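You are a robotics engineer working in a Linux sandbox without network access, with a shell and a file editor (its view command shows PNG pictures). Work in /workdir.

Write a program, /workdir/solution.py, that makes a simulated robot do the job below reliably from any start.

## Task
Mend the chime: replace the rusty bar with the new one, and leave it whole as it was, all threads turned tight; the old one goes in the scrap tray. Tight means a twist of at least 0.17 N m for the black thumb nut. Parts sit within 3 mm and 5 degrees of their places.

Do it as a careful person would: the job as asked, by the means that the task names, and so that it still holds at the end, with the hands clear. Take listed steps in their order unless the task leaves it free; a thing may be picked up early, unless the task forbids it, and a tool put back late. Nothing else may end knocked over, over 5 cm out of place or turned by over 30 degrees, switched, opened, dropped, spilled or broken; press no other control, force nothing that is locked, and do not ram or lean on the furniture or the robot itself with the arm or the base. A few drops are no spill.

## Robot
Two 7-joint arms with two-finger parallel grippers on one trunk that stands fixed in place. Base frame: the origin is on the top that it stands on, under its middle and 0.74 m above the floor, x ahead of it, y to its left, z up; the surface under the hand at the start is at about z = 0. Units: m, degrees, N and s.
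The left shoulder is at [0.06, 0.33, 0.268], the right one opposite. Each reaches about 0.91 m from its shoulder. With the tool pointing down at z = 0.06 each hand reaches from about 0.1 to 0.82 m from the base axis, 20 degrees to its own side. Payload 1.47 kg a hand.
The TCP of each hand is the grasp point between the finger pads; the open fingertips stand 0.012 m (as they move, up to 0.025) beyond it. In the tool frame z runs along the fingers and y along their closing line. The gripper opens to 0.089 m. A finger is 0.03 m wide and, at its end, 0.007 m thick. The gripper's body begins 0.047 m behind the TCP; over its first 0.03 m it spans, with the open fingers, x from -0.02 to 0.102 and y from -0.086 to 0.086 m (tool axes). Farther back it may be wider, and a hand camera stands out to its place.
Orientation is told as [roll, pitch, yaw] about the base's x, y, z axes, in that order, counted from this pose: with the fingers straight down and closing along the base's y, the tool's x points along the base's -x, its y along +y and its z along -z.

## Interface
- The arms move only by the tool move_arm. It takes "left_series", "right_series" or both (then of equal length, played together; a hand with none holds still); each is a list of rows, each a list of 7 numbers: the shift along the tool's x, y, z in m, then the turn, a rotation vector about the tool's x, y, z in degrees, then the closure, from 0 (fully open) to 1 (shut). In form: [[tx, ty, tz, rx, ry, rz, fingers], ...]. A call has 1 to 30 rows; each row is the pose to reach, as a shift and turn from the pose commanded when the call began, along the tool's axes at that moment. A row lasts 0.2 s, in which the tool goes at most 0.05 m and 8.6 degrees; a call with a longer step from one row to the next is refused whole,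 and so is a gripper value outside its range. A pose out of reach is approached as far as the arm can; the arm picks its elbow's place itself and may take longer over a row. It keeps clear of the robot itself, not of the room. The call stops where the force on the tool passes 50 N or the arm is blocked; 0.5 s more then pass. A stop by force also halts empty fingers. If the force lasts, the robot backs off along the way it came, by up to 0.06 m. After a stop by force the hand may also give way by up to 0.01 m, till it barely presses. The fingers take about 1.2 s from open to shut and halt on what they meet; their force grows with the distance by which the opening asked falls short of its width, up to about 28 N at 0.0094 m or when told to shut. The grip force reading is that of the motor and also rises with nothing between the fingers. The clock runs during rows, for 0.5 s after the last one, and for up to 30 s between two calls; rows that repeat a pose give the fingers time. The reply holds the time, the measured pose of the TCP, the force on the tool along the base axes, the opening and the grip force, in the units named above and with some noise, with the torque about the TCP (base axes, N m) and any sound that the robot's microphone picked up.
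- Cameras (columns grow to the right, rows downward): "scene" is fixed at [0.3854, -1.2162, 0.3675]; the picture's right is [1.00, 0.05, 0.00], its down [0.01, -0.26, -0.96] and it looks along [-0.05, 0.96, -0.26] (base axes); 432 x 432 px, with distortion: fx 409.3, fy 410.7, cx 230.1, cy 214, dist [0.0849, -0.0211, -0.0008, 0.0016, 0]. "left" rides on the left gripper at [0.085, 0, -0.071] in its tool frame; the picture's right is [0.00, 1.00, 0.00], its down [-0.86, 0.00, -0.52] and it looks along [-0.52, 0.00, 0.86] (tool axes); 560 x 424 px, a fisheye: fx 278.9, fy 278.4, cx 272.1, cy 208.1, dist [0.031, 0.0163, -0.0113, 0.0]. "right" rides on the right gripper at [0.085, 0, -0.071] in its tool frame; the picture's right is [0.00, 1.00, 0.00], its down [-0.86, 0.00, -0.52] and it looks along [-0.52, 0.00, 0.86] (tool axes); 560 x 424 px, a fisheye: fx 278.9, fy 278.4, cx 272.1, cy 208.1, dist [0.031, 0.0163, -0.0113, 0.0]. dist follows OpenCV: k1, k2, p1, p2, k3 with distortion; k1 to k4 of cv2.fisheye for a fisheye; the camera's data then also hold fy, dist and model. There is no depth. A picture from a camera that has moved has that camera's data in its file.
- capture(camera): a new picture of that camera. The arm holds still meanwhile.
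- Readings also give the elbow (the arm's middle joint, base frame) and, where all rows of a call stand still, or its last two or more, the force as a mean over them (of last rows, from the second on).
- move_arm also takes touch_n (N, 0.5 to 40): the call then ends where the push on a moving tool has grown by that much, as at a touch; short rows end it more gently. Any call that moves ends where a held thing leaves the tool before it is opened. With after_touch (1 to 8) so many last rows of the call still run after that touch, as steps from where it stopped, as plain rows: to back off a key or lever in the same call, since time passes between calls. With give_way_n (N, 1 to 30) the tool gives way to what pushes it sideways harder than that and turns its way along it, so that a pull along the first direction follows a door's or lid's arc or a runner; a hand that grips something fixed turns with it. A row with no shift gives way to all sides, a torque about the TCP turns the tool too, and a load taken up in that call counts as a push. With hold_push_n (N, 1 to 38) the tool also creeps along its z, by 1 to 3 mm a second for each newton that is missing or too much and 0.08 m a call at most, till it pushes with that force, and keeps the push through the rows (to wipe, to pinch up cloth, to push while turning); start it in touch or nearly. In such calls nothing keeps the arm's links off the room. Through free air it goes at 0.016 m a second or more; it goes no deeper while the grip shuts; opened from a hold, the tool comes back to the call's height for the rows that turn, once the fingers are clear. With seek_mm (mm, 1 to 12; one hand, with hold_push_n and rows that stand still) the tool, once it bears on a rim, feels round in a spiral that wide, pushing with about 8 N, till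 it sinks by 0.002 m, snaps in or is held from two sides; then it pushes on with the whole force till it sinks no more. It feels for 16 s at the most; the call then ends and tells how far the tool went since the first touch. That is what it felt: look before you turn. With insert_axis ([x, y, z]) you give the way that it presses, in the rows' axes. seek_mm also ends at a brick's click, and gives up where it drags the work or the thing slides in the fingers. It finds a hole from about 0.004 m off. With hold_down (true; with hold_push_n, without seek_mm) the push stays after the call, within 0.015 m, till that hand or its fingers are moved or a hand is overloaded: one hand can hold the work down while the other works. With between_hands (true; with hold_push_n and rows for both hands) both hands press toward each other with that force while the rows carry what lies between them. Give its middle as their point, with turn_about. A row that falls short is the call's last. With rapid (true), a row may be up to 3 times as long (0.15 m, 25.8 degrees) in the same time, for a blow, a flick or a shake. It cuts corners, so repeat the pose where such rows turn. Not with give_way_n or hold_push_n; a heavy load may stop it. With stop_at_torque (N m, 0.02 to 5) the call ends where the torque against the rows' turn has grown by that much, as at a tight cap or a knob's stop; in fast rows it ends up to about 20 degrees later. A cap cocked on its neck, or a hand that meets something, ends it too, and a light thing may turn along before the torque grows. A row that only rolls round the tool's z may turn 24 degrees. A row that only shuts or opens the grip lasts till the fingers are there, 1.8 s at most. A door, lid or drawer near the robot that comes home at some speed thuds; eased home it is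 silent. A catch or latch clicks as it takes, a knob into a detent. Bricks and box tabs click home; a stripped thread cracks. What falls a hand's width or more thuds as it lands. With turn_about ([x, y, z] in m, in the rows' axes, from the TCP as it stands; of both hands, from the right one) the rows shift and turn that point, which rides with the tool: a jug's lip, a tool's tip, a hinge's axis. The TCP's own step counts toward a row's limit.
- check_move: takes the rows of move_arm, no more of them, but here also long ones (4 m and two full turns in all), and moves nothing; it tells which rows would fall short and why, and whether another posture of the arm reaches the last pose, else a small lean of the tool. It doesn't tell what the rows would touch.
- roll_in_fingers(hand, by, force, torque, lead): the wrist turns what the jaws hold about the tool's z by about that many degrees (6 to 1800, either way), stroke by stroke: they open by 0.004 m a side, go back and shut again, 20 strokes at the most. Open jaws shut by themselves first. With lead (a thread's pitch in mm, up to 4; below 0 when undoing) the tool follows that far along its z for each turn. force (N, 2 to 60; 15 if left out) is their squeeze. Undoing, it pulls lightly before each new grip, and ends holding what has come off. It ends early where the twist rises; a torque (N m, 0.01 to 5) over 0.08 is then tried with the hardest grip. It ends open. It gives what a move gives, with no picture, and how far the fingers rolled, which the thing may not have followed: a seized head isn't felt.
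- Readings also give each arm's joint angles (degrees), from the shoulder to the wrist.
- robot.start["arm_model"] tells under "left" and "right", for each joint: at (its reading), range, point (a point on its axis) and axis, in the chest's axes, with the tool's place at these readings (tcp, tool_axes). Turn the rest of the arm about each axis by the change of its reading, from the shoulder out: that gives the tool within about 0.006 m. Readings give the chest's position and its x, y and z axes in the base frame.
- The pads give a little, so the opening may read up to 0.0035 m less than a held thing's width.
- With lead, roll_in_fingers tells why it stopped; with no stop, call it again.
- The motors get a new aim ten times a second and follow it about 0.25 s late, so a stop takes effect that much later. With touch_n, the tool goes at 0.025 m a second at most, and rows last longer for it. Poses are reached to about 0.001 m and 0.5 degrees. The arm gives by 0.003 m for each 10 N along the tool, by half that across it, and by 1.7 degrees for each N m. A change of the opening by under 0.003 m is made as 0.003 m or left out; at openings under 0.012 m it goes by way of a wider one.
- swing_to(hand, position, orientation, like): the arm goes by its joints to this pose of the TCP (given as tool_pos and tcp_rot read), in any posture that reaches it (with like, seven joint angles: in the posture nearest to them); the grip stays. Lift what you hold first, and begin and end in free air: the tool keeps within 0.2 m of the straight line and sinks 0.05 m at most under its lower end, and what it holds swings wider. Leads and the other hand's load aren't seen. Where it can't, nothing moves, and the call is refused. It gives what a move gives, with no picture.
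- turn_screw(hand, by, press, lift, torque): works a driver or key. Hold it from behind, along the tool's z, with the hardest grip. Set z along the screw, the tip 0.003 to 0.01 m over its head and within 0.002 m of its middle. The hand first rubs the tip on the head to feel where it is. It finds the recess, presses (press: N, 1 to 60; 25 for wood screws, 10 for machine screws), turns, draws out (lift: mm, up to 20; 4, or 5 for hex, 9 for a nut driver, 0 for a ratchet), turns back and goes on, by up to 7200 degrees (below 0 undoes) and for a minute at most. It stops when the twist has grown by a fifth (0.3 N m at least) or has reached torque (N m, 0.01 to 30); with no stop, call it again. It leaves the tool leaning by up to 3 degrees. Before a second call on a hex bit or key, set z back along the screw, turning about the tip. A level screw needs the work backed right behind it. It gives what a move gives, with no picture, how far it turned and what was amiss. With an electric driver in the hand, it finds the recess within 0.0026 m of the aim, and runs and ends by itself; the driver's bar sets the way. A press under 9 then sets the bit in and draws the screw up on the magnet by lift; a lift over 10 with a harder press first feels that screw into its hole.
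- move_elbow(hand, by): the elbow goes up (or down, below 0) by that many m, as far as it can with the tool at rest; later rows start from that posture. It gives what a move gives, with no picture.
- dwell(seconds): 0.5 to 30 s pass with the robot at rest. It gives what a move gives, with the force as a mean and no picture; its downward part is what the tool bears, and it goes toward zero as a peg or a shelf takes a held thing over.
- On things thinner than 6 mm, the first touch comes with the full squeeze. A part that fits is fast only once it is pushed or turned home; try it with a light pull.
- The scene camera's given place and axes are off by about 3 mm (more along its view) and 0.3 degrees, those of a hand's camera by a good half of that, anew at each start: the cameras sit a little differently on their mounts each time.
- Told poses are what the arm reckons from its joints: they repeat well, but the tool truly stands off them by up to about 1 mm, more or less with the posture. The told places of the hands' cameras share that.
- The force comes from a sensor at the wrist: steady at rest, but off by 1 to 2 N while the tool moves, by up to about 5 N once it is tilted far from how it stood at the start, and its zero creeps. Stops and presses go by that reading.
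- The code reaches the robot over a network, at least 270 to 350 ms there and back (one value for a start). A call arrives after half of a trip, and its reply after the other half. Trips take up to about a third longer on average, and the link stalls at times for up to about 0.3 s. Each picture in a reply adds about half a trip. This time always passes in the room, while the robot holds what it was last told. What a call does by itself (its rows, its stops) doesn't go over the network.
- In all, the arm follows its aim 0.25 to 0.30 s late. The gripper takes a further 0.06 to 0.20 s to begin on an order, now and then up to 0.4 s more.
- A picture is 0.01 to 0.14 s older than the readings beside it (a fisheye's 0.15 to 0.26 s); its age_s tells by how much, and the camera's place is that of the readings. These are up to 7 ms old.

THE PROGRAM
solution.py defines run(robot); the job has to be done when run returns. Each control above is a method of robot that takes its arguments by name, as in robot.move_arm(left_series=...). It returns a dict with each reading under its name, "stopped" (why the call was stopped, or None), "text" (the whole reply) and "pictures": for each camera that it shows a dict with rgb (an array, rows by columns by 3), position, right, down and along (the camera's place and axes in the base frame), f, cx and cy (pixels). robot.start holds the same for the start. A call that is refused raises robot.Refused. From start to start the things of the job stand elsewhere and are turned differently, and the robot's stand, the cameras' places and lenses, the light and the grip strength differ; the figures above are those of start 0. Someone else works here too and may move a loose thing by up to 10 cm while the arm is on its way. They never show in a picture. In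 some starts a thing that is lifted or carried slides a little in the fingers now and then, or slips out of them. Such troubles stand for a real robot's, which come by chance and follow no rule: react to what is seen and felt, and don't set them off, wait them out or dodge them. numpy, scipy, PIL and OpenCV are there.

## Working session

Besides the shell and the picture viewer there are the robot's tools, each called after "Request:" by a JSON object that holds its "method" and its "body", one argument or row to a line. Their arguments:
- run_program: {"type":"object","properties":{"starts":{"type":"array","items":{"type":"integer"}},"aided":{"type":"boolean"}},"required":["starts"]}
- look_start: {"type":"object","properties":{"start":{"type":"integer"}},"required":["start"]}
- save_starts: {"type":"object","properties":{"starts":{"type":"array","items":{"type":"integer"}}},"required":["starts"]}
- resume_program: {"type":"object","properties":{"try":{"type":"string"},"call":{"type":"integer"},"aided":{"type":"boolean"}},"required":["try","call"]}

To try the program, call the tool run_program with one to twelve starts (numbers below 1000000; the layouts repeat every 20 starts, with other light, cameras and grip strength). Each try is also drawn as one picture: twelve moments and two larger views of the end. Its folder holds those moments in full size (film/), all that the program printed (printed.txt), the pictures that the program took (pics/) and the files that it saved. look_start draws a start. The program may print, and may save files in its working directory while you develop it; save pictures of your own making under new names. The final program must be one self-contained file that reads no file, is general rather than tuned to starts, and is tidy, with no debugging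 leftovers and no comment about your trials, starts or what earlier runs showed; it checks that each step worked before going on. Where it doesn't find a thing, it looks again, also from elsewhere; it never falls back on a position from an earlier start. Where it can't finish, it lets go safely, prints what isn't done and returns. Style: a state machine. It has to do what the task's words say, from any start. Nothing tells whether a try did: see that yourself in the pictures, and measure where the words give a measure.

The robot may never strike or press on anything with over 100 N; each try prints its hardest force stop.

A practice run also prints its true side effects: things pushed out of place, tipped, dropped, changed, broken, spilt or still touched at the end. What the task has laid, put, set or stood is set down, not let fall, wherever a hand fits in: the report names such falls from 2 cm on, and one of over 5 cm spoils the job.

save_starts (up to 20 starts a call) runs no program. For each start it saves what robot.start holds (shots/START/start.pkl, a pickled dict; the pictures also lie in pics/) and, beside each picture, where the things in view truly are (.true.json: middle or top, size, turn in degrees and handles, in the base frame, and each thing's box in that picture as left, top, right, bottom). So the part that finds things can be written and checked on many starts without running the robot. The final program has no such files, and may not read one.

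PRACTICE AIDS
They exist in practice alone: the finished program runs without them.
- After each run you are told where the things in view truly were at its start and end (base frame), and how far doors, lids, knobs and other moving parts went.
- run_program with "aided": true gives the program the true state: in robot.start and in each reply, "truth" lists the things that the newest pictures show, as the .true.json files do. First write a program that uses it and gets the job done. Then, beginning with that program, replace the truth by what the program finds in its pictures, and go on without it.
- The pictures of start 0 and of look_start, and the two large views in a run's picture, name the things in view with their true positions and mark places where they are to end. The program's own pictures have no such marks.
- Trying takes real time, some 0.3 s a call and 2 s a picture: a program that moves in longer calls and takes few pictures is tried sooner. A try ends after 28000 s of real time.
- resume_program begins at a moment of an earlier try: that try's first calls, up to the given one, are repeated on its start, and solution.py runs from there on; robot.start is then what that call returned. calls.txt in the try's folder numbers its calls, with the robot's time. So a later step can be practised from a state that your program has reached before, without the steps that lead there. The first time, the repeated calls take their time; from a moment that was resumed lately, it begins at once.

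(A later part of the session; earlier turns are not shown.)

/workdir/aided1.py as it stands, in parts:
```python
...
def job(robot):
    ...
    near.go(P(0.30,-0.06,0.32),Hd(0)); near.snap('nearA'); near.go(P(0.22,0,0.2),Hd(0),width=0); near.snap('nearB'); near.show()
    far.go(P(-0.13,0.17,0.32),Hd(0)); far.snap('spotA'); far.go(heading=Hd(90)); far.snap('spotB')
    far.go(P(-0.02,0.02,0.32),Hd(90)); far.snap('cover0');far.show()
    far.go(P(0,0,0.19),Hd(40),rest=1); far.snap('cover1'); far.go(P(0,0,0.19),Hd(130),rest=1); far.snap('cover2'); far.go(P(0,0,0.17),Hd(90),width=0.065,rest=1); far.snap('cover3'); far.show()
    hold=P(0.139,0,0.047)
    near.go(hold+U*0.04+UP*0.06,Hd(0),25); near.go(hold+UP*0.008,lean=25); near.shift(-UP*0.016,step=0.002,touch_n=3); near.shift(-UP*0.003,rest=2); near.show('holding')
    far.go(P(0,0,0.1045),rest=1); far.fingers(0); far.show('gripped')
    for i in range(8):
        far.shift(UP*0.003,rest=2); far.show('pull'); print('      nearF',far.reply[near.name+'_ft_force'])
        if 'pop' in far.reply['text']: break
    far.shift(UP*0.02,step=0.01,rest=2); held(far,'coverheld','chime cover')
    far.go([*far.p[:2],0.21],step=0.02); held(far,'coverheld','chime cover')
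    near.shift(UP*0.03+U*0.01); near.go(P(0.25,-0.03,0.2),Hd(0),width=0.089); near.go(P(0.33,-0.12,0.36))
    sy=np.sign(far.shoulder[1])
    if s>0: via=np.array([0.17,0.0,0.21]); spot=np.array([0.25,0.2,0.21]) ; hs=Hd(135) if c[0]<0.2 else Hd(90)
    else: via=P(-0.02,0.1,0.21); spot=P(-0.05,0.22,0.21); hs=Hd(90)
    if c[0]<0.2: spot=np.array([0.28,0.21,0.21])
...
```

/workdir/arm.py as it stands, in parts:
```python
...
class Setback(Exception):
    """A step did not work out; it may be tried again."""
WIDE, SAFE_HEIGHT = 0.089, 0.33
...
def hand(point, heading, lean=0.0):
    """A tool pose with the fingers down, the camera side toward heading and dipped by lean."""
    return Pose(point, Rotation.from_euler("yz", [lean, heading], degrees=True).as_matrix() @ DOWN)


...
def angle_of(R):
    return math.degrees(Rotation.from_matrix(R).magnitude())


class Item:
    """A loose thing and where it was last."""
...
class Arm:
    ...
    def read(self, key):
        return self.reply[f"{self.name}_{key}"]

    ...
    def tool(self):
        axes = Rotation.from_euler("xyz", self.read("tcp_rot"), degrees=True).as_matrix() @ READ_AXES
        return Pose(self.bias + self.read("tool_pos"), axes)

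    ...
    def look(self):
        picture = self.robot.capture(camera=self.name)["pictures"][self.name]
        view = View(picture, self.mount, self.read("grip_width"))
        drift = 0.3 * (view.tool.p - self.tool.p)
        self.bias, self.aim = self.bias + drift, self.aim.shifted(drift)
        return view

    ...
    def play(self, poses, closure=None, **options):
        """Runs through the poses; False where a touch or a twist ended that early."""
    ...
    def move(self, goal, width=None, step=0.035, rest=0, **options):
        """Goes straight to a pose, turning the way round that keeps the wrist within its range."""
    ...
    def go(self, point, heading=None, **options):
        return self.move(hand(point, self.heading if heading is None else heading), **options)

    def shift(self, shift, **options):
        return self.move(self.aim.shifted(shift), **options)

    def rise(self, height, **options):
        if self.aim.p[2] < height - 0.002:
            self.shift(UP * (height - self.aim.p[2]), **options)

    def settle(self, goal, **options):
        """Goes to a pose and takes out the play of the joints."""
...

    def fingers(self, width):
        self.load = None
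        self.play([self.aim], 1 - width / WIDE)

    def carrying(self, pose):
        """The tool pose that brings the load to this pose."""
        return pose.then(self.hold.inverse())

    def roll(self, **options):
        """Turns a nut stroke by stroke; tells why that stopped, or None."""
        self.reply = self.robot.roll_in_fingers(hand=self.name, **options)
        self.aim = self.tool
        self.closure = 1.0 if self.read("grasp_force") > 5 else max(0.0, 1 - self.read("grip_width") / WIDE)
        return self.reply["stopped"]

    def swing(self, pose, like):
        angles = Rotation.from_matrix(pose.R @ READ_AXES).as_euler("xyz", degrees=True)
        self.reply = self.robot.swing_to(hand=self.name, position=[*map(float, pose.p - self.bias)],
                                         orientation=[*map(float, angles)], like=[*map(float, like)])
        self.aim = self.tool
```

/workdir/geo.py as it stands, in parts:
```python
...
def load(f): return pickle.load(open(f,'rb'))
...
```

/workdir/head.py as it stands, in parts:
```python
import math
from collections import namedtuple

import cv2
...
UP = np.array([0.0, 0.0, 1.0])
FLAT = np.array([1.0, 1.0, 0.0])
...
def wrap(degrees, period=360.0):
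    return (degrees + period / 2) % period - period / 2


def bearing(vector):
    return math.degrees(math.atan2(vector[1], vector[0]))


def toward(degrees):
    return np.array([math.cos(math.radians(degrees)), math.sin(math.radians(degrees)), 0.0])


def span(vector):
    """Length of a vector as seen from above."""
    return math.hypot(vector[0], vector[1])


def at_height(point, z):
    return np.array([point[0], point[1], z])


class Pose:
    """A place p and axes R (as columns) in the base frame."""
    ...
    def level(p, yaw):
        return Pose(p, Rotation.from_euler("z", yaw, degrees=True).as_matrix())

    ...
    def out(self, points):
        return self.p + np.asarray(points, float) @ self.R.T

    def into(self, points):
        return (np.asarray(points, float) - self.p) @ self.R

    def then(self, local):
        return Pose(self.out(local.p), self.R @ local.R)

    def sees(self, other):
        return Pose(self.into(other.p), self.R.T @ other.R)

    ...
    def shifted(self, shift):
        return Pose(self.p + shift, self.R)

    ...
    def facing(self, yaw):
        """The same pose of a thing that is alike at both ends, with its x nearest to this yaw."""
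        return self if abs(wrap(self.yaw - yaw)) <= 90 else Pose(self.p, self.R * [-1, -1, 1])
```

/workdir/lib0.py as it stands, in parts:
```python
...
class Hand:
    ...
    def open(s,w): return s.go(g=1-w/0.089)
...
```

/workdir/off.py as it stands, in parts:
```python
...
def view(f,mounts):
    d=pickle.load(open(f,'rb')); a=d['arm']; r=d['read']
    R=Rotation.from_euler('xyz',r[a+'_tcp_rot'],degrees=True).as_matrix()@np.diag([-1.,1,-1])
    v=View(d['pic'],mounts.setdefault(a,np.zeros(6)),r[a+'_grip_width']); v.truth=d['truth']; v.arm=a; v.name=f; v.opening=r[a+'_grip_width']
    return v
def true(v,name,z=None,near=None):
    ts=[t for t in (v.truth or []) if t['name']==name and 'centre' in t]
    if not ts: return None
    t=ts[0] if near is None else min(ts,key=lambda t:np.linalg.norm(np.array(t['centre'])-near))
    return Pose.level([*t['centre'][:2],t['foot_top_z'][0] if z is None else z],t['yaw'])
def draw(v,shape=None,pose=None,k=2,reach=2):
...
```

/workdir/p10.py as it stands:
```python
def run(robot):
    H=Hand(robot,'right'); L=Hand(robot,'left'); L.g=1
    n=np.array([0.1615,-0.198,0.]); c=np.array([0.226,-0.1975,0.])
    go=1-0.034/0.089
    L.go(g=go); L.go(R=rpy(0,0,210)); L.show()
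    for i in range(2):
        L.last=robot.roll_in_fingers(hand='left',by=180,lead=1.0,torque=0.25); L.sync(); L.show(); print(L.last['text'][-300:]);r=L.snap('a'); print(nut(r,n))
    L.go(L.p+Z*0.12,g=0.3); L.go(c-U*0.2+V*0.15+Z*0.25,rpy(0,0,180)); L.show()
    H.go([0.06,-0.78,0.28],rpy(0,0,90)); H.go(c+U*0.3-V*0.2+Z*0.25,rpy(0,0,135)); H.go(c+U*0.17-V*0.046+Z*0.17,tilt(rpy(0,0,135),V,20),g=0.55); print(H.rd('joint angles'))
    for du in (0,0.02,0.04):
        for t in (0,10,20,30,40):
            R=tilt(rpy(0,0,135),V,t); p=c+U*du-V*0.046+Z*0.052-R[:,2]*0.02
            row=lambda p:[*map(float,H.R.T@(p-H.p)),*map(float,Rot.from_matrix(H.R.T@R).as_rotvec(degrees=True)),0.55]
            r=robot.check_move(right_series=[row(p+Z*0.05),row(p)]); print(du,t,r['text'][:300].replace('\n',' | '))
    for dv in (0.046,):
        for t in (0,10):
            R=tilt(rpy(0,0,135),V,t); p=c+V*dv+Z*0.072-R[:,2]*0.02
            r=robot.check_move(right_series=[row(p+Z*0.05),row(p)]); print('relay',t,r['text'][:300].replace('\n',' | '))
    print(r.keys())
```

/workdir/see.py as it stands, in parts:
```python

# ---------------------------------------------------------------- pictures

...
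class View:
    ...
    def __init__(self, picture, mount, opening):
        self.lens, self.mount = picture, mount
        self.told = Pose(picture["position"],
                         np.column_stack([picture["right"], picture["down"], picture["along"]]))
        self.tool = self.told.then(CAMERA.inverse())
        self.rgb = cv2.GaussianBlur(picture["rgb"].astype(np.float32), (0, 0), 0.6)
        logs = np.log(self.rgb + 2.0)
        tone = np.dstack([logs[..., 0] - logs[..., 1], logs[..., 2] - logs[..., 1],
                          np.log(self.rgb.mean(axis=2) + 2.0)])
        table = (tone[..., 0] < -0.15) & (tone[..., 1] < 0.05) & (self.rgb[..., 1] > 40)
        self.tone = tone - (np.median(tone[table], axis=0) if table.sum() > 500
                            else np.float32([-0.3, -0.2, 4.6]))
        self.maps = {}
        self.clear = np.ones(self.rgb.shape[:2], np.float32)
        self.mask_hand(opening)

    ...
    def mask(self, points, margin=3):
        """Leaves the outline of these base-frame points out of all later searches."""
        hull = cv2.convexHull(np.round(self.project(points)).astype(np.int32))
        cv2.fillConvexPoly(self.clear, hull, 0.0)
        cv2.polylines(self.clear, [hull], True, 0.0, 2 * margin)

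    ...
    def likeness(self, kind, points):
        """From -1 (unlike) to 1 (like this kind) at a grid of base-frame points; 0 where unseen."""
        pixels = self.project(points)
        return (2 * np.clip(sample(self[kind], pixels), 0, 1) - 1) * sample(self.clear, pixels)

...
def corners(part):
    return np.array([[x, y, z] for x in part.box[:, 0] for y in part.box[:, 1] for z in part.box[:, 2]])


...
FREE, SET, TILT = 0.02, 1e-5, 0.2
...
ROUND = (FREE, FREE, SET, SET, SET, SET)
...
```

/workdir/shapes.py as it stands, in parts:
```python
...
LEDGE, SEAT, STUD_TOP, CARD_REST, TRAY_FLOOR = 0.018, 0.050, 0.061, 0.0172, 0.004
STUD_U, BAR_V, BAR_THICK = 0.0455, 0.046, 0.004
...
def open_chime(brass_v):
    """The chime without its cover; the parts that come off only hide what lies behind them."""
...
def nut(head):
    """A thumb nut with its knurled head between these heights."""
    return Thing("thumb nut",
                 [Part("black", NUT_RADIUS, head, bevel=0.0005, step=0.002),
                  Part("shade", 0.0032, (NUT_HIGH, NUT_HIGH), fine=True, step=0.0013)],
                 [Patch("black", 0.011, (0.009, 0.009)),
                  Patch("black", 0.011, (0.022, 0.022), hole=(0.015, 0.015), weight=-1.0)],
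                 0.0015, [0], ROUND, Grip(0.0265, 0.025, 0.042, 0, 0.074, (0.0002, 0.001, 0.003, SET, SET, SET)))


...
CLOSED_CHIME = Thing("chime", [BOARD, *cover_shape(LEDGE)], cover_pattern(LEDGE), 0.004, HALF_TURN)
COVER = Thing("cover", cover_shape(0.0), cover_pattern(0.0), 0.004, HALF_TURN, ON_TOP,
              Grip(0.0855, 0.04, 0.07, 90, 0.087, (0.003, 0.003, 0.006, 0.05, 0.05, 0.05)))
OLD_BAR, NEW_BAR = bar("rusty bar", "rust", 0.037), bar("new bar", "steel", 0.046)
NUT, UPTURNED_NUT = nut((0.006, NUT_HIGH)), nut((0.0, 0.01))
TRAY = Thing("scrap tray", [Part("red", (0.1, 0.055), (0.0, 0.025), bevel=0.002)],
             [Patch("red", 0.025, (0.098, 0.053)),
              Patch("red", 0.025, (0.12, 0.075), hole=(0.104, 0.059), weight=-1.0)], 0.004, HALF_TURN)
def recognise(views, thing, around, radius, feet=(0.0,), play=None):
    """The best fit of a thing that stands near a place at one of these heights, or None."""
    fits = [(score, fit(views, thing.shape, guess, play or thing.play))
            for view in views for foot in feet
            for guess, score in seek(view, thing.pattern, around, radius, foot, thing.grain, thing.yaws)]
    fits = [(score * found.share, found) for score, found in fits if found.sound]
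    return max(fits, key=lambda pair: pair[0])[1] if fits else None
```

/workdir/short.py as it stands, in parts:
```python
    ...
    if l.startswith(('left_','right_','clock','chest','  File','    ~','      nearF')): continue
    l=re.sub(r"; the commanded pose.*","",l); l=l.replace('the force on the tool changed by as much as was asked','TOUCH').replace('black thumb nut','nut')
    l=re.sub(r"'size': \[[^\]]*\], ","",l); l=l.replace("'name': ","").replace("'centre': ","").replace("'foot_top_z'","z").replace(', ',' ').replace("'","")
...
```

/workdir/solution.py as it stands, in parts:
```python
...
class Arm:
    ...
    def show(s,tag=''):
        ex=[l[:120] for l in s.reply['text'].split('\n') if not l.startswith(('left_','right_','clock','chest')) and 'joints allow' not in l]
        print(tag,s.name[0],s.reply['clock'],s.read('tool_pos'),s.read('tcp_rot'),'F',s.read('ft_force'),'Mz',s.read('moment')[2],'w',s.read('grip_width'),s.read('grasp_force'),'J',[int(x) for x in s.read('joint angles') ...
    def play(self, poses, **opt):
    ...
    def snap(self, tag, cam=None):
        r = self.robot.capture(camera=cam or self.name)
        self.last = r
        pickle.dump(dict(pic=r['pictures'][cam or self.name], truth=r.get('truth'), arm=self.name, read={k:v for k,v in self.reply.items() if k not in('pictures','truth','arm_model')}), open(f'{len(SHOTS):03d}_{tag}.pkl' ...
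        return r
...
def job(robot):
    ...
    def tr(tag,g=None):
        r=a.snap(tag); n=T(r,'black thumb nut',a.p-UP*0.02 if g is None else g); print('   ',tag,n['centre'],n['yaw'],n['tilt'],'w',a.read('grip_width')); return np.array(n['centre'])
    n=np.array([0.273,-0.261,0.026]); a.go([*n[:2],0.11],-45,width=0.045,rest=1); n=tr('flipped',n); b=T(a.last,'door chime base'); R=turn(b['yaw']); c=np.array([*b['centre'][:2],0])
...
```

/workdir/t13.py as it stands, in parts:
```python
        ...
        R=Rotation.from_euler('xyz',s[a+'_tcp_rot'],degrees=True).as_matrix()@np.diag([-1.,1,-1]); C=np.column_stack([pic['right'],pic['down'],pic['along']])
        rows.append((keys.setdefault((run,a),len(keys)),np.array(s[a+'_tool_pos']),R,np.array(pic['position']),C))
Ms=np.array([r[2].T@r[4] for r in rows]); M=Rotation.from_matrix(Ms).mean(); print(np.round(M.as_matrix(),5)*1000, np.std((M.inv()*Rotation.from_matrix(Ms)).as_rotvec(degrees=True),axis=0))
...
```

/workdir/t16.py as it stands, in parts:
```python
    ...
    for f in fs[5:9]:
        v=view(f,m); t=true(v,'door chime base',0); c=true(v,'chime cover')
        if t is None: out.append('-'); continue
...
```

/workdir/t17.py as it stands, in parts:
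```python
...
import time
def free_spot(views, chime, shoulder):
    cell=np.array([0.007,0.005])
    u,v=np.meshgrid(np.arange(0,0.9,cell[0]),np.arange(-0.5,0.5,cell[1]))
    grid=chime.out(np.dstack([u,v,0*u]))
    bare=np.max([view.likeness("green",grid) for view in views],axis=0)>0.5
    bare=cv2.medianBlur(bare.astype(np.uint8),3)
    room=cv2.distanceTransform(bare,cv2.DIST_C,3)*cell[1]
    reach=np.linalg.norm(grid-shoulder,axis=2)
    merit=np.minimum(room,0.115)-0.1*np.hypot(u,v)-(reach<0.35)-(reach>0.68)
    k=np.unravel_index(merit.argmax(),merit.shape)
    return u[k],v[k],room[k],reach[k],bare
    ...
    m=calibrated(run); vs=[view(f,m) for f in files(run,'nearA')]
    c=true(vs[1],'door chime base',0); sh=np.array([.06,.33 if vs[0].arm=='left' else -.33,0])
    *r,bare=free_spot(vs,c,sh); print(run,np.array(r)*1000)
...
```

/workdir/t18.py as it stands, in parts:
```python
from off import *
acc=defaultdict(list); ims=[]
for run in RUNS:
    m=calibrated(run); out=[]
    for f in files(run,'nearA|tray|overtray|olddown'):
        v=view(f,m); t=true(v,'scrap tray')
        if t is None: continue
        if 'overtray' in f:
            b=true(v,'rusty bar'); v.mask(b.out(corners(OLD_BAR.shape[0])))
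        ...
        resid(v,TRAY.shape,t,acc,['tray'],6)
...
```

View /workdir/tmp/a.png

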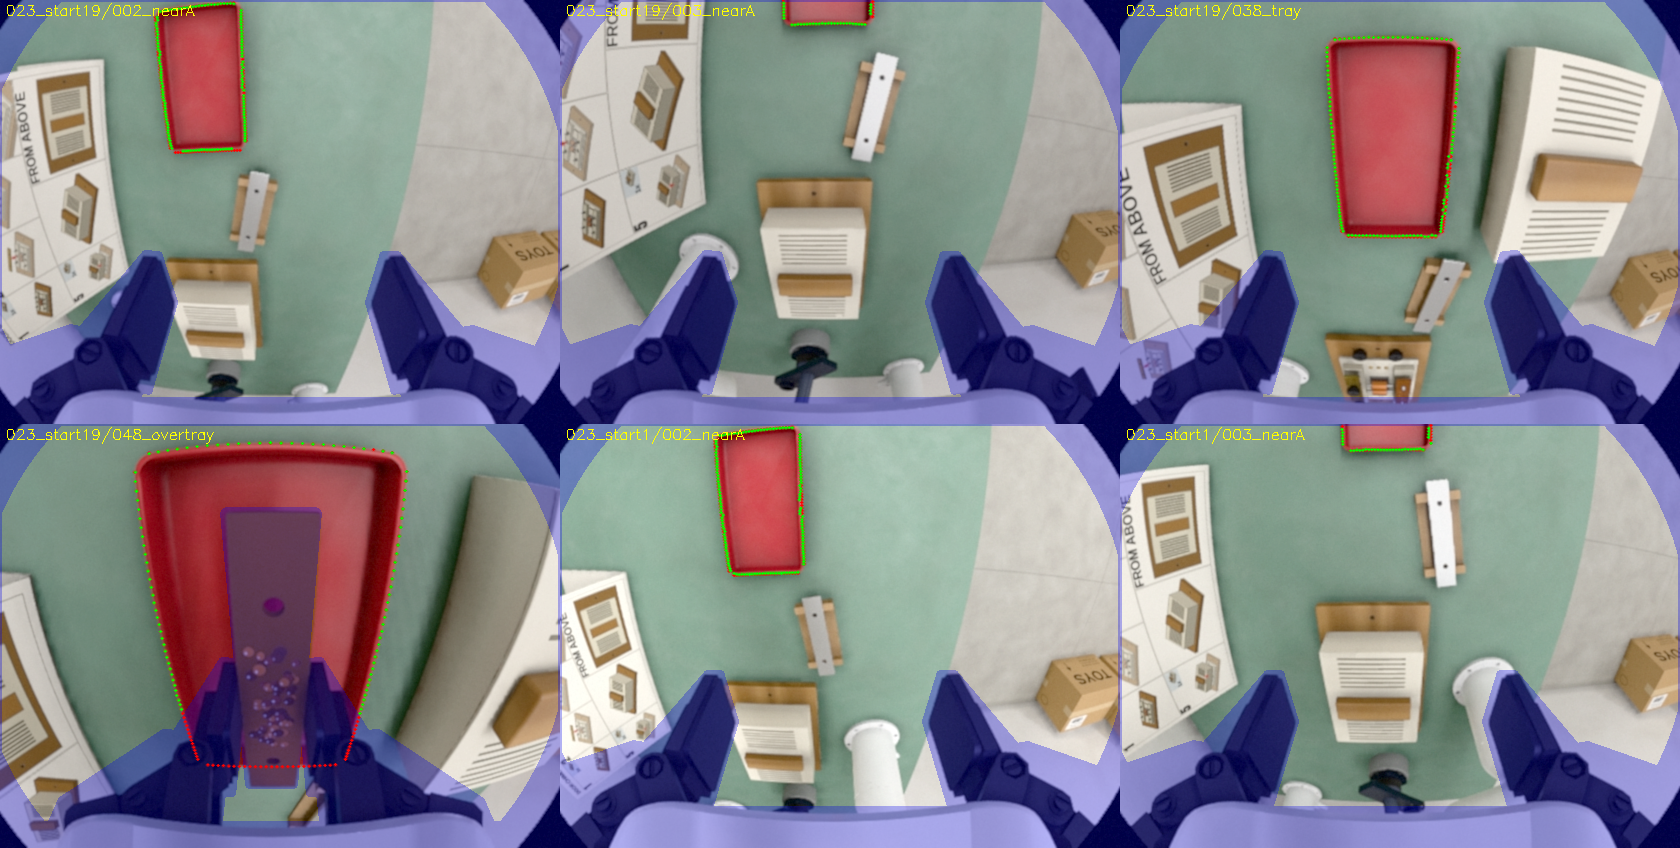

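```bash
cd /workdir && sed -i 's/\[Part("red", (0.1, 0.055), (0.0, 0.025), bevel=0.002)\]/[Part("red", (0.1, 0.055), (0.021, 0.025), bevel=0.002)]/' shapes.py && python t18.py | cut -c1-200 && python t17.py | grep tray
cat > job.py <<'EOF'


# ---------------------------------------------------------------- moving about the work

TRAVEL, HOVER, OVER_TABLE = 0.175, 0.04, 0.042
GATE = (0.23, -0.03, 0.0)  # in the chime's frame: the near arm comes and goes by this point
LEDGE_U = 0.125


class Workplace:
    """What is known of the things on the table, and the skills that all steps share.

    The arm whose shoulder stands next to the chime is called near, the other far.
    Only one of them works at a time while the other keeps out of its way.
    """

    def __init__(self, robot):
        self.arms = Arm(robot, "left"), Arm(robot, "right")
        self.near = self.far = self.worker = self.parked = None
        self.chime = self.cover = self.tray = self.old_bar = self.new_bar = self.cover_spot = None
        self.side = 1       # the sign of the chime's v toward the far arm
        self.mend_v = None  # the v of the bar to be replaced
        self.loose_nuts = []

    def point(self, u, v, z):
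        return self.chime.pose.out([u, v, z])

    def heading(self, angle):
        """A heading counted from the chime's outer end toward the far arm."""
        return self.chime.pose.yaw + self.side * angle

    def rest_far(self):
        self.far.rise(SAFE_HEIGHT)
        self.far.go(self.far.shoulder + 0.3 * toward(self.heading(0)) + UP * 0.35, self.heading(0), width=WIDE)

    def park_near(self):
        """Swings the near arm's shoulder round, since it bulges toward the chime."""
        outward = bearing(self.cover_spot.pose.p - self.near.shoulder)
        pose = hand(self.near.shoulder + 0.475 * toward(outward) + UP * 0.36, outward)
        self.travel(self.near, pose.p, outward, width=WIDE)
        first = -self.near.sense * outward
        self.near.swing(pose, like=[-140, 0, first + 140, 90, 0, 90, 0])
        self.parked = pose, [first, 0, 0, 90, 0, 90, 0]

    def use(self, arm):
        if arm is not self.worker:
            if arm is self.far:
                self.park_near()
            else:
                self.rest_far()
                if self.parked:
                    self.near.swing(*self.parked)
                    self.parked = None
            self.worker = arm
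        return arm

    def over_chime(self, point, radius=0.1):
        return span(point - self.chime.pose.p) < radius

    def travel(self, arm, point, heading, **options):
        """Takes the empty hand up, across and down."""
        height = max(point[2], TRAVEL)
        arm.rise(height)
        height = max(height, arm.aim.p[2])
        if arm is self.near and self.over_chime(point) != self.over_chime(arm.aim.p):
            arm.go(at_height(self.point(*GATE), height), heading)
        if point[2] < height - 0.002:
            arm.go(at_height(point, height), heading, **options)
        arm.go(point, heading, rest=1, **options)

    def carry(self, arm, goal):
        """Takes the load to over a level pose, as low as the things on the way allow."""
        stops = [Pose.level(arm.load.pose.p, arm.load.pose.yaw), goal]
        inside = [self.over_chime(stop.p) for stop in stops]
        if inside[0] != inside[1]:
            gate = GATE if arm is self.near else (LEDGE_U, self.mend_v, 0.0)
            stops.insert(1, Pose.level(self.point(*gate), stops[inside[1] and arm is self.near].yaw))
        for first, last in zip(stops, stops[1:]):
            high = self.over_chime(first.p, 0.21) or self.over_chime(last.p, 0.21)
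            height = arm.load.thing.grip.clear if high else OVER_TABLE
            arm.shift(UP * (height - arm.load.pose.p[2]), step=0.012, rest=1)
            self.look(arm)
            arm.move(arm.carrying(Pose(at_height(last.p, height), last.R)), step=0.02, rest=1)

    def look(self, arm):
        """Takes a picture, notes how the load sits in the fingers and masks it."""
        view = arm.look()
        if arm.load:
            thing = arm.load.thing
            found = max((fit([view], thing.shape, view.tool.then(arm.hold.shifted(UP * slide)),
                             thing.grip.play, (6, 3, 2)) for slide in (0.0, 0.004, 0.008)),
                        key=lambda found: found.share)
            if found.sound:
                arm.hold = view.tool.sees(found.pose)
            arm.load.pose = view.tool.then(arm.hold)
            view.mask(arm.load.pose.out(np.vstack([corners(part) for part in thing.shape])))
        return view

    def sight(self, view, item, radius=0.13):
        """Updates an item from a picture; False where it does not show."""
        thing, foot = item.thing, 0.0 if item in (self.chime, self.tray) else item.pose.p[2]
        for nut in self.loose_nuts:
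            if thing.play is ROUND and nut is not item:
                view.mask(nut.pose.out(corners(NUT.shape[0])), margin=0)
        found = fit([view], thing.shape, Pose.level(at_height(item.pose.p, foot), item.pose.yaw), thing.play)
        if not (found.sound and found.share > 0.75):
            other = recognise([view], thing, item.pose.p, radius, (foot,))
            found = other if other and (other.share > found.share or not found.sound) else found
        if found.sound:
            item.pose = found.pose.facing(item.pose.yaw)
        return found.sound

    def find(self, arm, item, heading):
        """Looks for an item from over its last place, then from higher up and other sides."""
        for height, turn in ((TRAVEL, 0), (0.28, 0), (0.28, 40), (0.28, -40)):
            self.travel(arm, at_height(item.pose.p, height), heading + turn, width=WIDE)
            if self.sight(self.look(arm), item):
                return
        raise Setback(f"the {item.thing.name} is not to be seen")

    def calibrate(self, arm, u, angles):
        """Finds the chime and the camera's true seat from pictures at several headings."""
        views = []
        for angle in angles:
            self.travel(arm, self.point(u, 0.0, 0.19), self.heading(angle), width=WIDE)
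            views.append(self.look(arm))
        self.sight(views[-1], self.chime)
        found = fit(views, self.chime.thing.shape, self.chime.pose, calibrate=True)
        if not found.sound:
            raise Setback("the pictures of the chime do not agree")
        self.chime.pose = found.pose

    def grip_pose(self, item, heading):
        """The tool pose that takes an item, heading as near to the given way as it allows."""
        grip = item.thing.grip
        yaw = heading - self.side * grip.across
        item.pose = Pose.level(item.pose.p, yaw) if item.thing.play is ROUND else item.pose.facing(yaw)
        return hand(item.pose.p + UP * grip.height, item.pose.yaw + self.side * grip.across)

    def grasp(self, arm, item, heading):
        """Takes hold of an item that has just been found."""
        grip, name = item.thing.grip, item.thing.name
        goal = self.grip_pose(item, heading)
        self.travel(arm, goal.p + UP * HOVER, bearing(goal.R[:, 0]), width=grip.opening)
        if not self.sight(self.look(arm), item) or span(item.pose.p - goal.p) > 0.01:
            raise Setback(f"the {name} is no longer where it was")
        goal = self.grip_pose(item, heading)
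        arm.settle(goal.shifted(UP * 0.75 * HOVER))
        if arm.feel(UP * (goal.p[2] - arm.tool.p[2]), 4, step=0.005) and arm.tool.p[2] > goal.p[2] + 0.002:
            raise Setback(f"something keeps the fingers from the {name}")
        if not self.sight(self.look(arm), item) or span(item.pose.p - goal.p) > 0.003:
            raise Setback(f"the {name} is no longer where it was")
        self.grip_pose(item, heading)
        arm.fingers(0.0)
        if abs(arm.read("grip_width") - grip.width) > 0.004:
            arm.fingers(grip.opening)
            raise Setback(f"the fingers missed the {name}")
        arm.take(item)
        self.look(arm)

    def fetch(self, arm, item, heading):
        """Finds an item, takes it and lifts it free, unless it is in the hand already."""
        if arm.load is not item:
            self.find(arm, item, heading)
            self.grasp(arm, item, heading)
            if arm.feel(UP * 0.012, 7, step=0.002):
                arm.fingers(item.thing.grip.opening)
                raise Setback(f"the {item.thing.name} is stuck")

    def lower(self, arm, support, place, gap, within=0.0005):
        """Lines the load up over its place on a support and lowers it till it touches.

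        Gives the load's pose as seen from that place.
        """
        for _ in range(6):
            goal = support.pose.then(place).shifted(UP * gap)
            miss = goal.sees(arm.load.pose)
            if span(miss.p) > 0.01:
                self.carry(arm, goal)
            elif span(miss.p) < within and abs(miss.p[2]) < 0.002 and angle_of(miss.R) < 1000 * within:
                break
            else:
                arm.settle(arm.carrying(goal.shifted(UP * max(miss.p[2], 0.0))))
                if miss.p[2] > 0.002 and arm.feel(-UP * miss.p[2], 4, step=0.004):
                    arm.shift(UP * 0.01, rest=1)
            view = self.look(arm)
            if support.thing and not self.sight(view, support) and support is self.tray:
                raise Setback("the scrap tray is no longer where it was")
        else:
            if span(miss.p) > 4 * within or miss.p[2] > 0.005:
                raise Setback(f"the {arm.load.thing.name} could not be lined up")
        arm.feel(-UP * (gap + 0.006), 2.5)
        view = self.look(arm)
        if support.thing:
            self.sight(view, support)
        return support.pose.then(place).sees(arm.load.pose)

    def release(self, arm):
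        """Lets go, rises and checks by a picture that the item has stayed."""
        item, left = arm.load, arm.load.pose
        arm.fingers(item.thing.grip.opening)
        arm.shift(UP * 0.05, step=0.015, rest=1)
        return self.sight(self.look(arm), item) and span(item.pose.p - left.p) < 0.005


# ---------------------------------------------------------------- the state machine

class Job(Workplace):
    """Each state does one step, checks it and returns the state that follows."""

    def __init__(self, robot):
        super().__init__(robot)
        self.to_undo = [STUD_U, -STUD_U]
        self.to_fit = [-STUD_U, STUD_U]
        self.to_snug = []

    def find_chime(self):
        for arm in self.arms:
            arm.rise(SAFE_HEIGHT)
        for turn in (0, 60, -60, 120, -120):
            fits = []
            for arm in self.arms:
                arm.go(arm.aim.p, bearing(arm.aim.p - arm.shoulder) + turn, rest=1)
                fits.append(recognise([arm.look()], CLOSED_CHIME, arm.aim.p, 0.55))
            if any(fits):
                pose = min(filter(None, fits), key=lambda found: found.doubt).pose
                self.chime = Item(CLOSED_CHIME, Pose.level(pose.p * FLAT, pose.yaw).facing(bearing(pose.p)))
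                self.near, self.far = sorted(self.arms, key=lambda arm: span(arm.shoulder - pose.p))
                self.side = 1 if self.chime.pose.into(self.far.shoulder)[1] > 0 else -1
                return self.survey_table
        raise Setback("the chime is not to be seen")

    def survey_table(self):
        near, views = self.use(self.near), []
        self.calibrate(near, 0.03, (80, 40, 0))
        for u, v in ((0.25, -0.03), (0.42, -0.12), (0.56, -0.1), (0.45, 0.05), (0.35, -0.22)):
            self.travel(near, self.point(u, v, SAFE_HEIGHT), self.heading(0))
            views.append(near.look())
            if len(views) >= 3:
                tray = recognise(views, TRAY, self.point(0.35, 0.0, 0.0), 0.4)
                new_bar = recognise(views, NEW_BAR, self.point(0.35, 0.0, 0.0), 0.4, (CARD_REST,))
                if tray and new_bar:
                    self.tray = Item(TRAY, tray.pose.facing(self.heading(0)))
                    self.new_bar = Item(NEW_BAR, new_bar.pose)
                    self.cover_spot = Item(None, self.free_spot(views))
                    return self.loosen_cover
        raise Setback("the new bar or the scrap tray is not to be seen")

    def free_spot(self, views):
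        """A place on the bare table for the cover, in easy reach and with room all round."""
        u, v = np.meshgrid(np.arange(0.0, 0.9, 0.007), np.arange(-0.5, 0.5, 0.005))
        grid = self.chime.pose.out(np.dstack([u, v, np.zeros_like(u)]))
        bare = np.max([view.likeness("green", grid) for view in views], axis=0) > 0.5
        room = 0.005 * cv2.distanceTransform(cv2.medianBlur(bare.astype(np.uint8), 3), cv2.DIST_C, 3)
        reach = np.linalg.norm(grid - self.near.shoulder, axis=2)
        merit = np.where((u > 0.3) & (reach < 0.68), np.minimum(room, 0.13) - 0.05 * np.abs(reach - 0.5), 0.0)
        if merit.max() < 0.08:
            raise Setback("there is no room to lay the cover down")
        return Pose.level(grid[np.unravel_index(merit.argmax(), merit.shape)] * FLAT, self.heading(0))

    def loosen_cover(self):
        """The near hand holds the board down while the far hand pulls the cover off its catch."""
        near, far = self.near, self.far
        self.travel(near, self.point(0.24, 0.0, 0.2), self.heading(0), width=0.0)
        self.travel(far, self.point(0.0, 0.0, SAFE_HEIGHT), self.heading(90))
        self.calibrate(far, 0.0, (40, 130, 90))
        self.cover = Item(COVER, self.chime.pose.then(Pose.level(UP * LEDGE, 0)))
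        held_at = self.cover.pose.p
        near.move(hand(self.point(0.18, 0.0, 0.107), self.heading(0), lean=25))
        near.move(hand(self.point(0.139, 0.0, 0.055), self.heading(0), lean=25), rest=1)
        if not near.feel(-UP * 0.016, 3, step=0.002):
            raise Setback("the hand missed the board")
        near.shift(-UP * 0.004, rest=2)
        self.grasp(far, self.cover, self.heading(90))
        loose, start = False, far.tool.p[2]
        while not loose and span(self.cover.pose.p - held_at) < 0.008 and far.aim.p[2] < start + 0.03:
            far.shift(UP * 0.003, rest=2)
            loose = far.tool.p[2] > start + 0.006 and far.read("ft_force")[2] > -4
        far.feel(-UP * (far.tool.p[2] - start + 0.008), 2.5)
        self.release(far)
        near.shift(UP * 0.03 + 0.01 * toward(self.heading(0)))
        near.go(self.point(0.16, 0.0, 0.19), self.heading(0), width=WIDE)
        self.rest_far()
        if not loose:
            raise Setback("the cover did not come loose")
        return self.lay_cover_aside

    def lay_cover_aside(self):
        near = self.use(self.near)
        self.fetch(near, self.cover, self.heading(90))
        miss = self.lower(near, self.cover_spot, Pose.level(0 * UP, 0), 0.01, within=0.003)
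        if miss.p[2] > 0.005:
            raise Setback("the cover does not reach the table")
        self.release(near)
        return self.inspect_chime

    def inspect_chime(self):
        """Tells the rusty bar from the brass one."""
        far = self.use(self.far)
        for angle in (90, 50, 130):
            self.travel(far, self.point(0.0, 0.0, TRAVEL), self.heading(angle))
            view = self.look(far)
            for v in (-BAR_V, BAR_V):
                chime = Item(open_chime(brass_v=-v), self.chime.pose)
                found = recognise([view], chime.thing, chime.pose.p, 0.13)
                if found and abs(wrap(found.pose.yaw - chime.pose.yaw)) < 90:
                    old_bar = Item(OLD_BAR, found.pose.then(Pose.level([0.0, v, SEAT], 0)))
                    if self.sight(view, old_bar, 0.01):
                        self.chime.thing, self.chime.pose = chime.thing, found.pose
                        self.old_bar, self.mend_v = old_bar, v
                        return self.undo_nut
        raise Setback("the rusty bar is not to be seen")

    def nut_on_stud(self, u, v, heading):
        """Hovers over a stud; gives the foot of the nut on it, or None where there is none."""
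        far = self.use(self.far)
        if not self.over_chime(far.aim.p):
            self.find(far, self.chime, self.heading(60))
        self.travel(far, self.point(u, v, 0.115), heading, width=NUT.grip.opening)
        view, before = self.look(far), self.chime.pose.p
        if not self.sight(view, self.chime) or span(self.chime.pose.p - before) > 0.01:
            self.find(far, self.chime, self.heading(60))
            raise Setback("the chime is no longer where it was")
        guess = self.chime.pose.then(Pose.level([u, v, SEAT + BAR_THICK + 0.003], 0))
        found = fit([view], NUT.shape, guess, (0.0003, 0.0003, 0.005, SET, SET, SET), (8, 4, 2))
        return found.pose if found.sound else None

    def undo_nut(self):
        far, u = self.far, self.to_undo[0]
        foot = self.nut_on_stud(u, self.mend_v, self.heading(60))
        nut = Item(NUT, self.chime.pose.then(Pose.level([u, self.mend_v, STUD_TOP], 0)))
        if foot:
            far.settle(hand(foot.p + UP * NUT.grip.height, self.heading(60)))
            if not any(far.roll(by=-1800, lead=-1.0) for _ in range(6)) or far.read("grasp_force") < 5:
                raise Setback("the thumb nut did not come off")
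            nut.pose = Pose.level(at_height(foot.p, far.tool.p[2] - NUT.grip.height), far.heading)
            far.take(nut)
        self.loose_nuts.append(nut)
        self.to_undo.pop(0)
        return self.lay_nut_aside

    def lay_nut_aside(self):
        far, nut = self.use(self.far), self.loose_nuts[-1]
        self.fetch(far, nut, self.heading(0))
        v = 0.7 * self.mend_v * (1 if self.to_undo else -1)
        miss = self.lower(far, self.chime, Pose.level([LEDGE_U, v, LEDGE], 0), 0.008, within=0.002)
        if miss.p[2] > 0.004:
            raise Setback("the thumb nut does not reach the board")
        nut.pose = Pose.level(at_height(nut.pose.p, self.point(LEDGE_U, v, LEDGE)[2]), nut.pose.yaw)
        if not self.release(far):
            raise Setback("the thumb nut did not stay on the board")
        return self.undo_nut if self.to_undo else self.scrap_old_bar

    def scrap_old_bar(self):
        near = self.use(self.near)
        if not near.load:
            self.find(near, self.tray, self.heading(0))
            self.calibrate(near, 0.03, (80, 40, 0))
        self.fetch(near, self.old_bar, self.heading(0))
        miss = self.lower(near, self.tray, Pose.level(UP * TRAY_FLOOR, 0), 0.014, within=0.004)
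        if miss.p[2] > 0.012 or span(miss.p) > 0.015:
            raise Setback("the rusty bar does not reach the floor of the tray")
        self.old_bar.pose = Pose.level(at_height(self.old_bar.pose.p, TRAY_FLOOR), self.old_bar.pose.yaw)
        self.release(near)
        return self.seat_new_bar

    def seat_new_bar(self):
        near, seat = self.use(self.near), Pose.level([0.0, self.mend_v, SEAT], 0)
        self.fetch(near, self.new_bar, self.heading(0))
        if self.lower(near, self.chime, seat, 0.016, within=0.0004).p[2] > 0.003:
            near.shift(UP * 0.008, step=0.004, rest=1)
            raise Setback("the new bar does not go down over the studs")
        self.new_bar.pose = self.chime.pose.then(seat)
        if not self.release(near) or span(self.new_bar.pose.p - self.point(*seat.p)) > 0.0025:
            raise Setback("the new bar does not lie on its seat")
        return self.start_nut

    def start_nut(self):
        """Sets a nut on its stud, gives it a third of a turn and tugs to feel that it has caught."""
        far, nut, u = self.use(self.far), self.loose_nuts[-1], self.to_fit[0]
        self.fetch(far, nut, self.heading(0))
        self.lower(far, self.chime, Pose.level([u, self.mend_v, STUD_TOP], 60 * self.side + 60), 0.005, within=0.0004)
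        far.play([far.carrying(Pose.level(nut.pose.p, nut.pose.yaw - 12 * k)) for k in range(1, 11)], hold_push_n=4)
        if not far.feel(UP * 0.006, 4, step=0.0007):
            raise Setback("the thumb nut has not caught its thread")
        far.fingers(0.036)
        self.loose_nuts.pop()
        return self.run_nut_down

    def run_nut_down(self):
        far, u = self.far, self.to_fit[0]
        foot = self.nut_on_stud(u, self.mend_v, self.heading(60))
        if not foot:
            self.loose_nuts.append(Item(NUT, Pose.level(self.point(u, self.mend_v, STUD_TOP), 0)))
            return self.start_nut
        far.settle(hand(foot.p + UP * NUT.grip.height, self.heading(60)))
        if not any(far.roll(by=1800, lead=1.0, torque=0.25) for _ in range(5)):
            raise Setback("the thumb nut does not get tight")
        foot = self.nut_on_stud(u, self.mend_v, self.heading(60))
        if not foot or self.chime.pose.into(foot.p)[2] > SEAT + BAR_THICK + 0.002:
            raise Setback("the thumb nut is not down on the bar")
        self.to_fit.pop(0)
        self.to_snug.append((u, self.mend_v))
        if self.to_fit:
            return self.start_nut
        self.to_snug += [(-STUD_U, -self.mend_v), (STUD_U, -self.mend_v)]
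        return self.snug_nut

    def snug_nut(self):
        """Turns a nut on in small steps until the wrist feels well over the twist asked for."""
        far, (u, v), twists = self.far, self.to_snug[0], []
        foot = self.nut_on_stud(u, v, self.heading(0) + 15)
        if not foot:
            raise Setback("a thumb nut is not to be seen")
        far.settle(hand(foot.p + UP * NUT.grip.height, self.heading(0) + 15))
        far.fingers(0.0)
        while len(twists) < 4 or (np.mean(twists[-4:]) < 0.24 and len(twists) < (30 if v == self.mend_v else 9)):
            far.go(far.aim.p, far.heading - 3)
            twists.append(far.read("moment")[2])
        far.fingers(NUT.grip.opening)
        if np.mean(twists[-4:]) < 0.19:
            raise Setback("a thumb nut is not tight")
        self.to_snug.pop(0)
        return self.snug_nut if self.to_snug else self.close_cover

    def close_cover(self):
        near, seat = self.use(self.near), Pose.level(UP * LEDGE, 0)
        if not near.load:
            self.find(near, self.chime, self.heading(90))
        self.fetch(near, self.cover, self.heading(90))
        if self.lower(near, self.chime, seat, 0.014, within=0.0007).p[2] > 0.004:
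            near.shift(UP * 0.01, step=0.004, rest=1)
            raise Setback("the cover does not go down on the board")
        for push in (10, 16, 22, 28, 34):
            near.play([near.aim] * 8, hold_push_n=push)
            if "snap" in near.reply["text"]:
                break
        else:
            near.shift(UP * 0.02, step=0.004, rest=1)
            raise Setback("the cover has not snapped on")
        self.release(near)
        return self.clear_hands

    def clear_hands(self):
        self.travel(self.near, self.point(0.23, 0.0, 0.26), self.heading(0), width=WIDE)

    def back_off(self):
        """After a setback: empty hands rise and open."""
        for arm in self.arms:
            if not arm.load and arm.aim.p[2] < TRAVEL:
                arm.rise(TRAVEL, step=0.015)
                arm.fingers(WIDE)

    def give_up(self):
        """Sets down what is still held and takes the hands away."""
        for arm in self.arms:
            if arm.load:
                opening = arm.load.thing.grip.opening
                arm.feel(-UP * arm.load.pose.p[2], 3, step=0.003)
                arm.fingers(opening)
        self.back_off()


def run(robot):
    job = Job(robot)
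    state, setbacks = job.find_chime, Counter()
    while state:
        try:
            state = state()
        except (Setback, robot.Refused) as trouble:
            print(f"{state.__name__}: {trouble}")
            setbacks[state] += 1
            with suppress(Setback, robot.Refused):
                job.back_off() if setbacks[state] < 6 else job.give_up()
            if setbacks[state] >= 6:
                print(f"Not done: {state.__name__} and all that follows.")
                return
    print("The chime is mended.")
EOF
python - <<'EOF'
s=open('/workdir/head.py').read()
s=s.replace("from collections import namedtuple\n","from collections import Counter, namedtuple\nfrom contextlib import suppress\n")
open('/workdir/head.py','w').write(s)
s=open('/workdir/arm.py').read()
s=s.replace('''    def fingers(self, width):
''','''    def feel(self, shift, force, step=0.0015):
        """Feels its way up or down; True where something resists with about this force."""
        goal, before = self.aim.shifted(shift), self.read("ft_force")[2]
        for _ in range(4):
            if self.move(goal, step=step, rest=1, touch_n=force):
                return False
            if (before - self.read("ft_force")[2]) * np.sign(shift[2]) > 0.5 * force:
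                break
        return True

    def take(self, item):
        """Notes that the shut fingers hold this item, midway between them."""
        hold = self.tool.sees(item.pose)
        self.load, self.hold = item, Pose(hold.p * [1, 0, 1], hold.R)

    def fingers(self, width):
''')
open('/workdir/arm.py','w').write(s)
EOF
cat > dev.py <<'EOF'


# ================================================================ development logging (not in the final program)
import pickle, traceback, re as _re, sys as _sys
_log = open('log.txt', 'w'); _print = print
np.set_printoptions(precision=1, suppress=True, linewidth=200, floatmode='fixed')
def L(*a): _print(*a, file=_log, flush=True)
def print(*a): L('!!', *a); _print(*a)
DEV = dict(n=0, truth=None, job=None, calls=0)
class Proxy:
    def __init__(s, r): s._r = r; s.Refused = r.Refused; s.start = r.start
    def __getattr__(s, name):
        def call(**kw):
            r = getattr(s._r, name)(**kw); DEV['calls'] += 1
            if name == 'capture':
                DEV['truth'] = r.get('truth'); DEV['n'] += 1; a = kw['camera']
                arm = [x for x in DEV['job'].arms if x.name == a][0]
                f = _sys._getframe(); names = []
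                while f: names.append(f.f_code.co_name); f = f.f_back
                tag = [n for n in names if n not in ('call', 'look')][0]
                pickle.dump(dict(pic=r['pictures'][a], truth=r.get('truth'), arm=a, mount=arm.mount.copy(), read={k: v for k, v in arm.reply.items() if k not in ('pictures', 'truth', 'arm_model')}), open(f"{DEV['n']:03d}_{tag}.pkl", 'wb'))
                return r
            if name == 'check_move': return r
            a = kw.get('hand') or ('left' if 'left_series' in kw else 'right')
            ex = [_re.sub(r"; the commanded pose.*", "", l).replace('the force on the tool changed by as much as was asked', 'TOUCH')[:150] for l in r['text'].split('\n') if not l.startswith(('left_', 'right_', 'clock', 'chest')) and 'joints allow' not in l]
            o = {k: v for k, v in kw.items() if not k.endswith('series') and k not in ('hand', 'position', 'orientation', 'like')}
            job = DEV['job']; p = np.array(r[a + '_tool_pos']); p = job.chime.pose.into(p) if job.chime else p
            L('  .' if not (o or ex) else '  *', DEV['calls'], a[0], r['clock'], p * 1000, 'F', r[a + '_ft_force'], 'Mz', r[a + '_moment'][2], 'w', r[a + '_grip_width'], 'J', [int(x) for x in r[a + '_joint angles']], o or '', *ex)
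            return r
        return call
NAMES = {'chime': 'door chime base', 'cover': 'chime cover', 'thumb nut': 'black thumb nut'}
def err(item):
    ts = [t for t in DEV['truth'] or [] if t['name'] == NAMES.get(item.thing.name, item.thing.name) and 'centre' in t]
    if not ts: return ''
    t = min(ts, key=lambda t: span(np.array(t['centre']) - item.pose.p))
    e = (item.pose.p - [*t['centre'][:2], t['foot_top_z'][0]]) * 1000
    return f"err {e} yaw {wrap(item.pose.yaw - t['yaw'], 180):.1f} truetilt {t['tilt']}"
def where(item):
    job = DEV['job']; q = job.chime.pose.sees(item.pose) if item is not job.chime else item.pose
    return f"{item.thing.name} {q.p * 1000} yaw {q.yaw:.1f} tilt {q.tilt:.1f}"
_fit = fit
def fit(*a, **k):
    r = _fit(*a, **k); DEV.setdefault('fits', []).append(round(float(r.share), 2)); return r
def _wrapm(cls, name, after):
    old = getattr(cls, name)
    def new(self, *a, **k):
        DEV['fits'] = []
        r = old(self, *a, **k); after(self, r, *a); return r
    new.__name__ = name
    setattr(cls, name, new)
_wrapm(Workplace, 'sight', lambda s, r, view, item, *a: L(f" #{DEV['n']} sight", r, DEV['fits'][:5], where(item), err(item)))
_wrapm(Workplace, 'look', lambda s, r, arm: arm.load and L(f" #{DEV['n']} held", DEV['fits'], arm.hold.p * 1000, where(arm.load), err(arm.load)))
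_wrapm(Workplace, 'calibrate', lambda s, r, arm, *a: L(f" #{DEV['n']} calibrated", arm.name, DEV['fits'][-1], arm.mount * 1000, 'bias', arm.bias * 1000, err(s.chime)))
_wrapm(Workplace, 'lower', lambda s, r, *a: L(" lowered", r.p * 1000, round(r.yaw, 1), round(r.tilt, 1)))
_wrapm(Job, 'nut_on_stud', lambda s, r, *a: L(f" #{DEV['n']} on stud", DEV['fits'][-1:], r and (where(Item(NUT, r)), err(Item(NUT, r)))))
_wrapm(Job, 'free_spot', lambda s, r, *a: L(" spot", s.chime.pose.into(r.p) * 1000, where(s.tray), err(s.tray), where(s.new_bar), err(s.new_bar)))
_init = Job.__init__
def _new_init(self, robot): _init(self, robot); DEV['job'] = self; globals().get('RESUME', lambda j: None)(self)
Job.__init__ = _new_init
def _state(name):
    old = getattr(Job, name)
    def new(self):
        L('==', name, 'call', DEV['calls'])
        pickle.dump(dict(state=name, job={k: (('item', v.thing and v.thing.name, v.pose.p, v.pose.R) if isinstance(v, Item) else ('arm', v.name) if isinstance(v, Arm) else [(n.thing is NUT, n.pose.p, n.pose.R) for n in v] if k == 'loose_nuts' else (v[0].p, v[0].R, v[1]) if k == 'parked' and v else v) for k, v in vars(self).items() if k != 'arms'},
                         arms=[dict(mount=a.mount, bias=a.bias, closure=a.closure, aim=(a.aim.p, a.aim.R), load=a.load and a.load.thing.name, hold=a.hold and (a.hold.p, a.hold.R)) for a in self.arms]), open(f"state_{DEV['calls']:04d}.pk", 'wb'))
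        return old(self)
    new.__name__ = name
    setattr(Job, name, new)
for _n, _f in list(vars(Job).items()):
    if callable(_f) and _f.__code__.co_argcount == 1 and _f.__name__ == _n and not _n.startswith('_') and _n not in ('back_off', 'give_up', 'nut_on_stud', 'free_spot'): _state(_n)
_run = run
def run(robot):
    try: _run(Proxy(robot))
    except Exception: L(traceback.format_exc()); _print(traceback.format_exc()[-300:])
EOF
cat > build.sh <<'EOF'
#!/bin/bash
# ./build.sh [extra files]   e.g. ./build.sh dev.py
cd /workdir; cat head.py see.py shapes.py arm.py job.py "$@" > solution.py; python -c "import ast;ast.parse(open('solution.py').read())"; wc -l solution.py
EOF
chmod +x build.sh; ./build.sh dev.py; cd tmp && python -c "
import sys; sys.path.insert(0,'..'); import solution"
```

```text
023_start14 nearA 0.88 d0.3 [-2.5 -0.9 -0. ] | nearA 0.84 d1.1 [-1.  -1.4 -0. ] | tray 0.90 d0.2 [ 0.4 -1.8  0.4] | overtray 1.00 d0.1 [-0.3 -1.6  0.4] | olddown 0.92 d0.2 [ 0.2 -1.4  0.6]
023_start19 nearA 0.77 d0.3 [-0.2 -3.   0.1] | nearA 0.84 d1.0 [-0.3  0.1 -0. ] | tray 0.84 d0.2 [0.7 0.3 0. ] | overtray 0.99 d0.1 [ 0.7 -0.1  1. ] | olddown 0.88 d0.2 [0.1 0.2 0.2]
023_start1 nearA 0.88 d0.3 [ 0.1  1.3 -0.1] | nearA 0.87 d1.1 [ 1.6  2.2 -0. ] | tray 0.93 d0.2 [2.2 0.2 0.3] | overtray 1.00 d0.1 [ 1.4 -1.2  1.1] | olddown 0.89 d0.2 [ 1.5 -0.7  0.4]
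023_start2 nearA 0.88 d0.4 [-1.8  0.9  0. ] | nearA 0.97 d1.0 [0.1 0.4 0. ] | tray 0.99 d0.2 [-0.2  0.1  0.7] | overtray 1.00 d0.1 [-0.3 -0.1  1. ] | olddown 0.98 d0.2 [-0.2 -0.4  0.6]
023_start3 nearA 0.79 d0.4 [ 0.  -0.2 -0. ] | nearA 0.73 d1.3 [ 3.   3.6 -0. ] | tray 0.95 d0.2 [ 0.8 -1.1  0.8] | overtray 1.00 d0.1 [ 0.1 -1.8  0.7] | olddown 0.97 d0.2 [-0.7 -1.5  0.4]
023_start4 nearA 0.80 d0.3 [ 0.   0.2 -0. ] | nearA 0.97 d0.9 [ 1.7  0.6 -0. ] | tray 0.99 d0.2 [1.  0.2 0.5] | overtray 1.00 d0.1 [0.9 0.4 0.4] | olddown 0.90 d0.2 [-0.   0.3  0.2]
('tray', 'u', 'away') 1010 med -0.15 mad 1.51 | off 0.70 + -2.51*slope (slope 0.35+-0.32) px/mm 1.1
('tray', 'u', 'face') 150 med 0.07 mad 0.77 | off 2.95 + -26.08*slope (slope 0.11+-0.00) px/mm 0.8
('tray', 'v', 'away') 1858 med 0.20 mad 1.13 | off -0.34 + 1.92*slope (slope 0.31+-0.11) px/mm 1.2
('tray', 'v', 'face') 288 med 0.57 mad 1.75 | off -51.61 + 485.05*slope (slope 0.11+-0.00) px/mm 0.8
    scrap tray (array([-1.48, -1.86,  0.08]), -0.4, np.float64(0.81)) 0.2
    scrap tray (array([ 1.28, -1.51,  0.06]), -0.0, np.float64(0.75)) 0.1
    scrap tray (array([ 0.78,  1.53, -0.18]), -0.3, np.float64(0.84)) 0.2
    scrap tray (array([-1.12,  0.37,  0.33]), -0.6, np.float64(0.89)) 0.2
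    scrap tray (array([-0.02, -0.71,  0.17]), -0.6, np.float64(0.84)) 0.2
    scrap tray (array([0.81, 0.38, 0.34]), -0.5, np.float64(0.89)) 0.2
1147 solution.py
```

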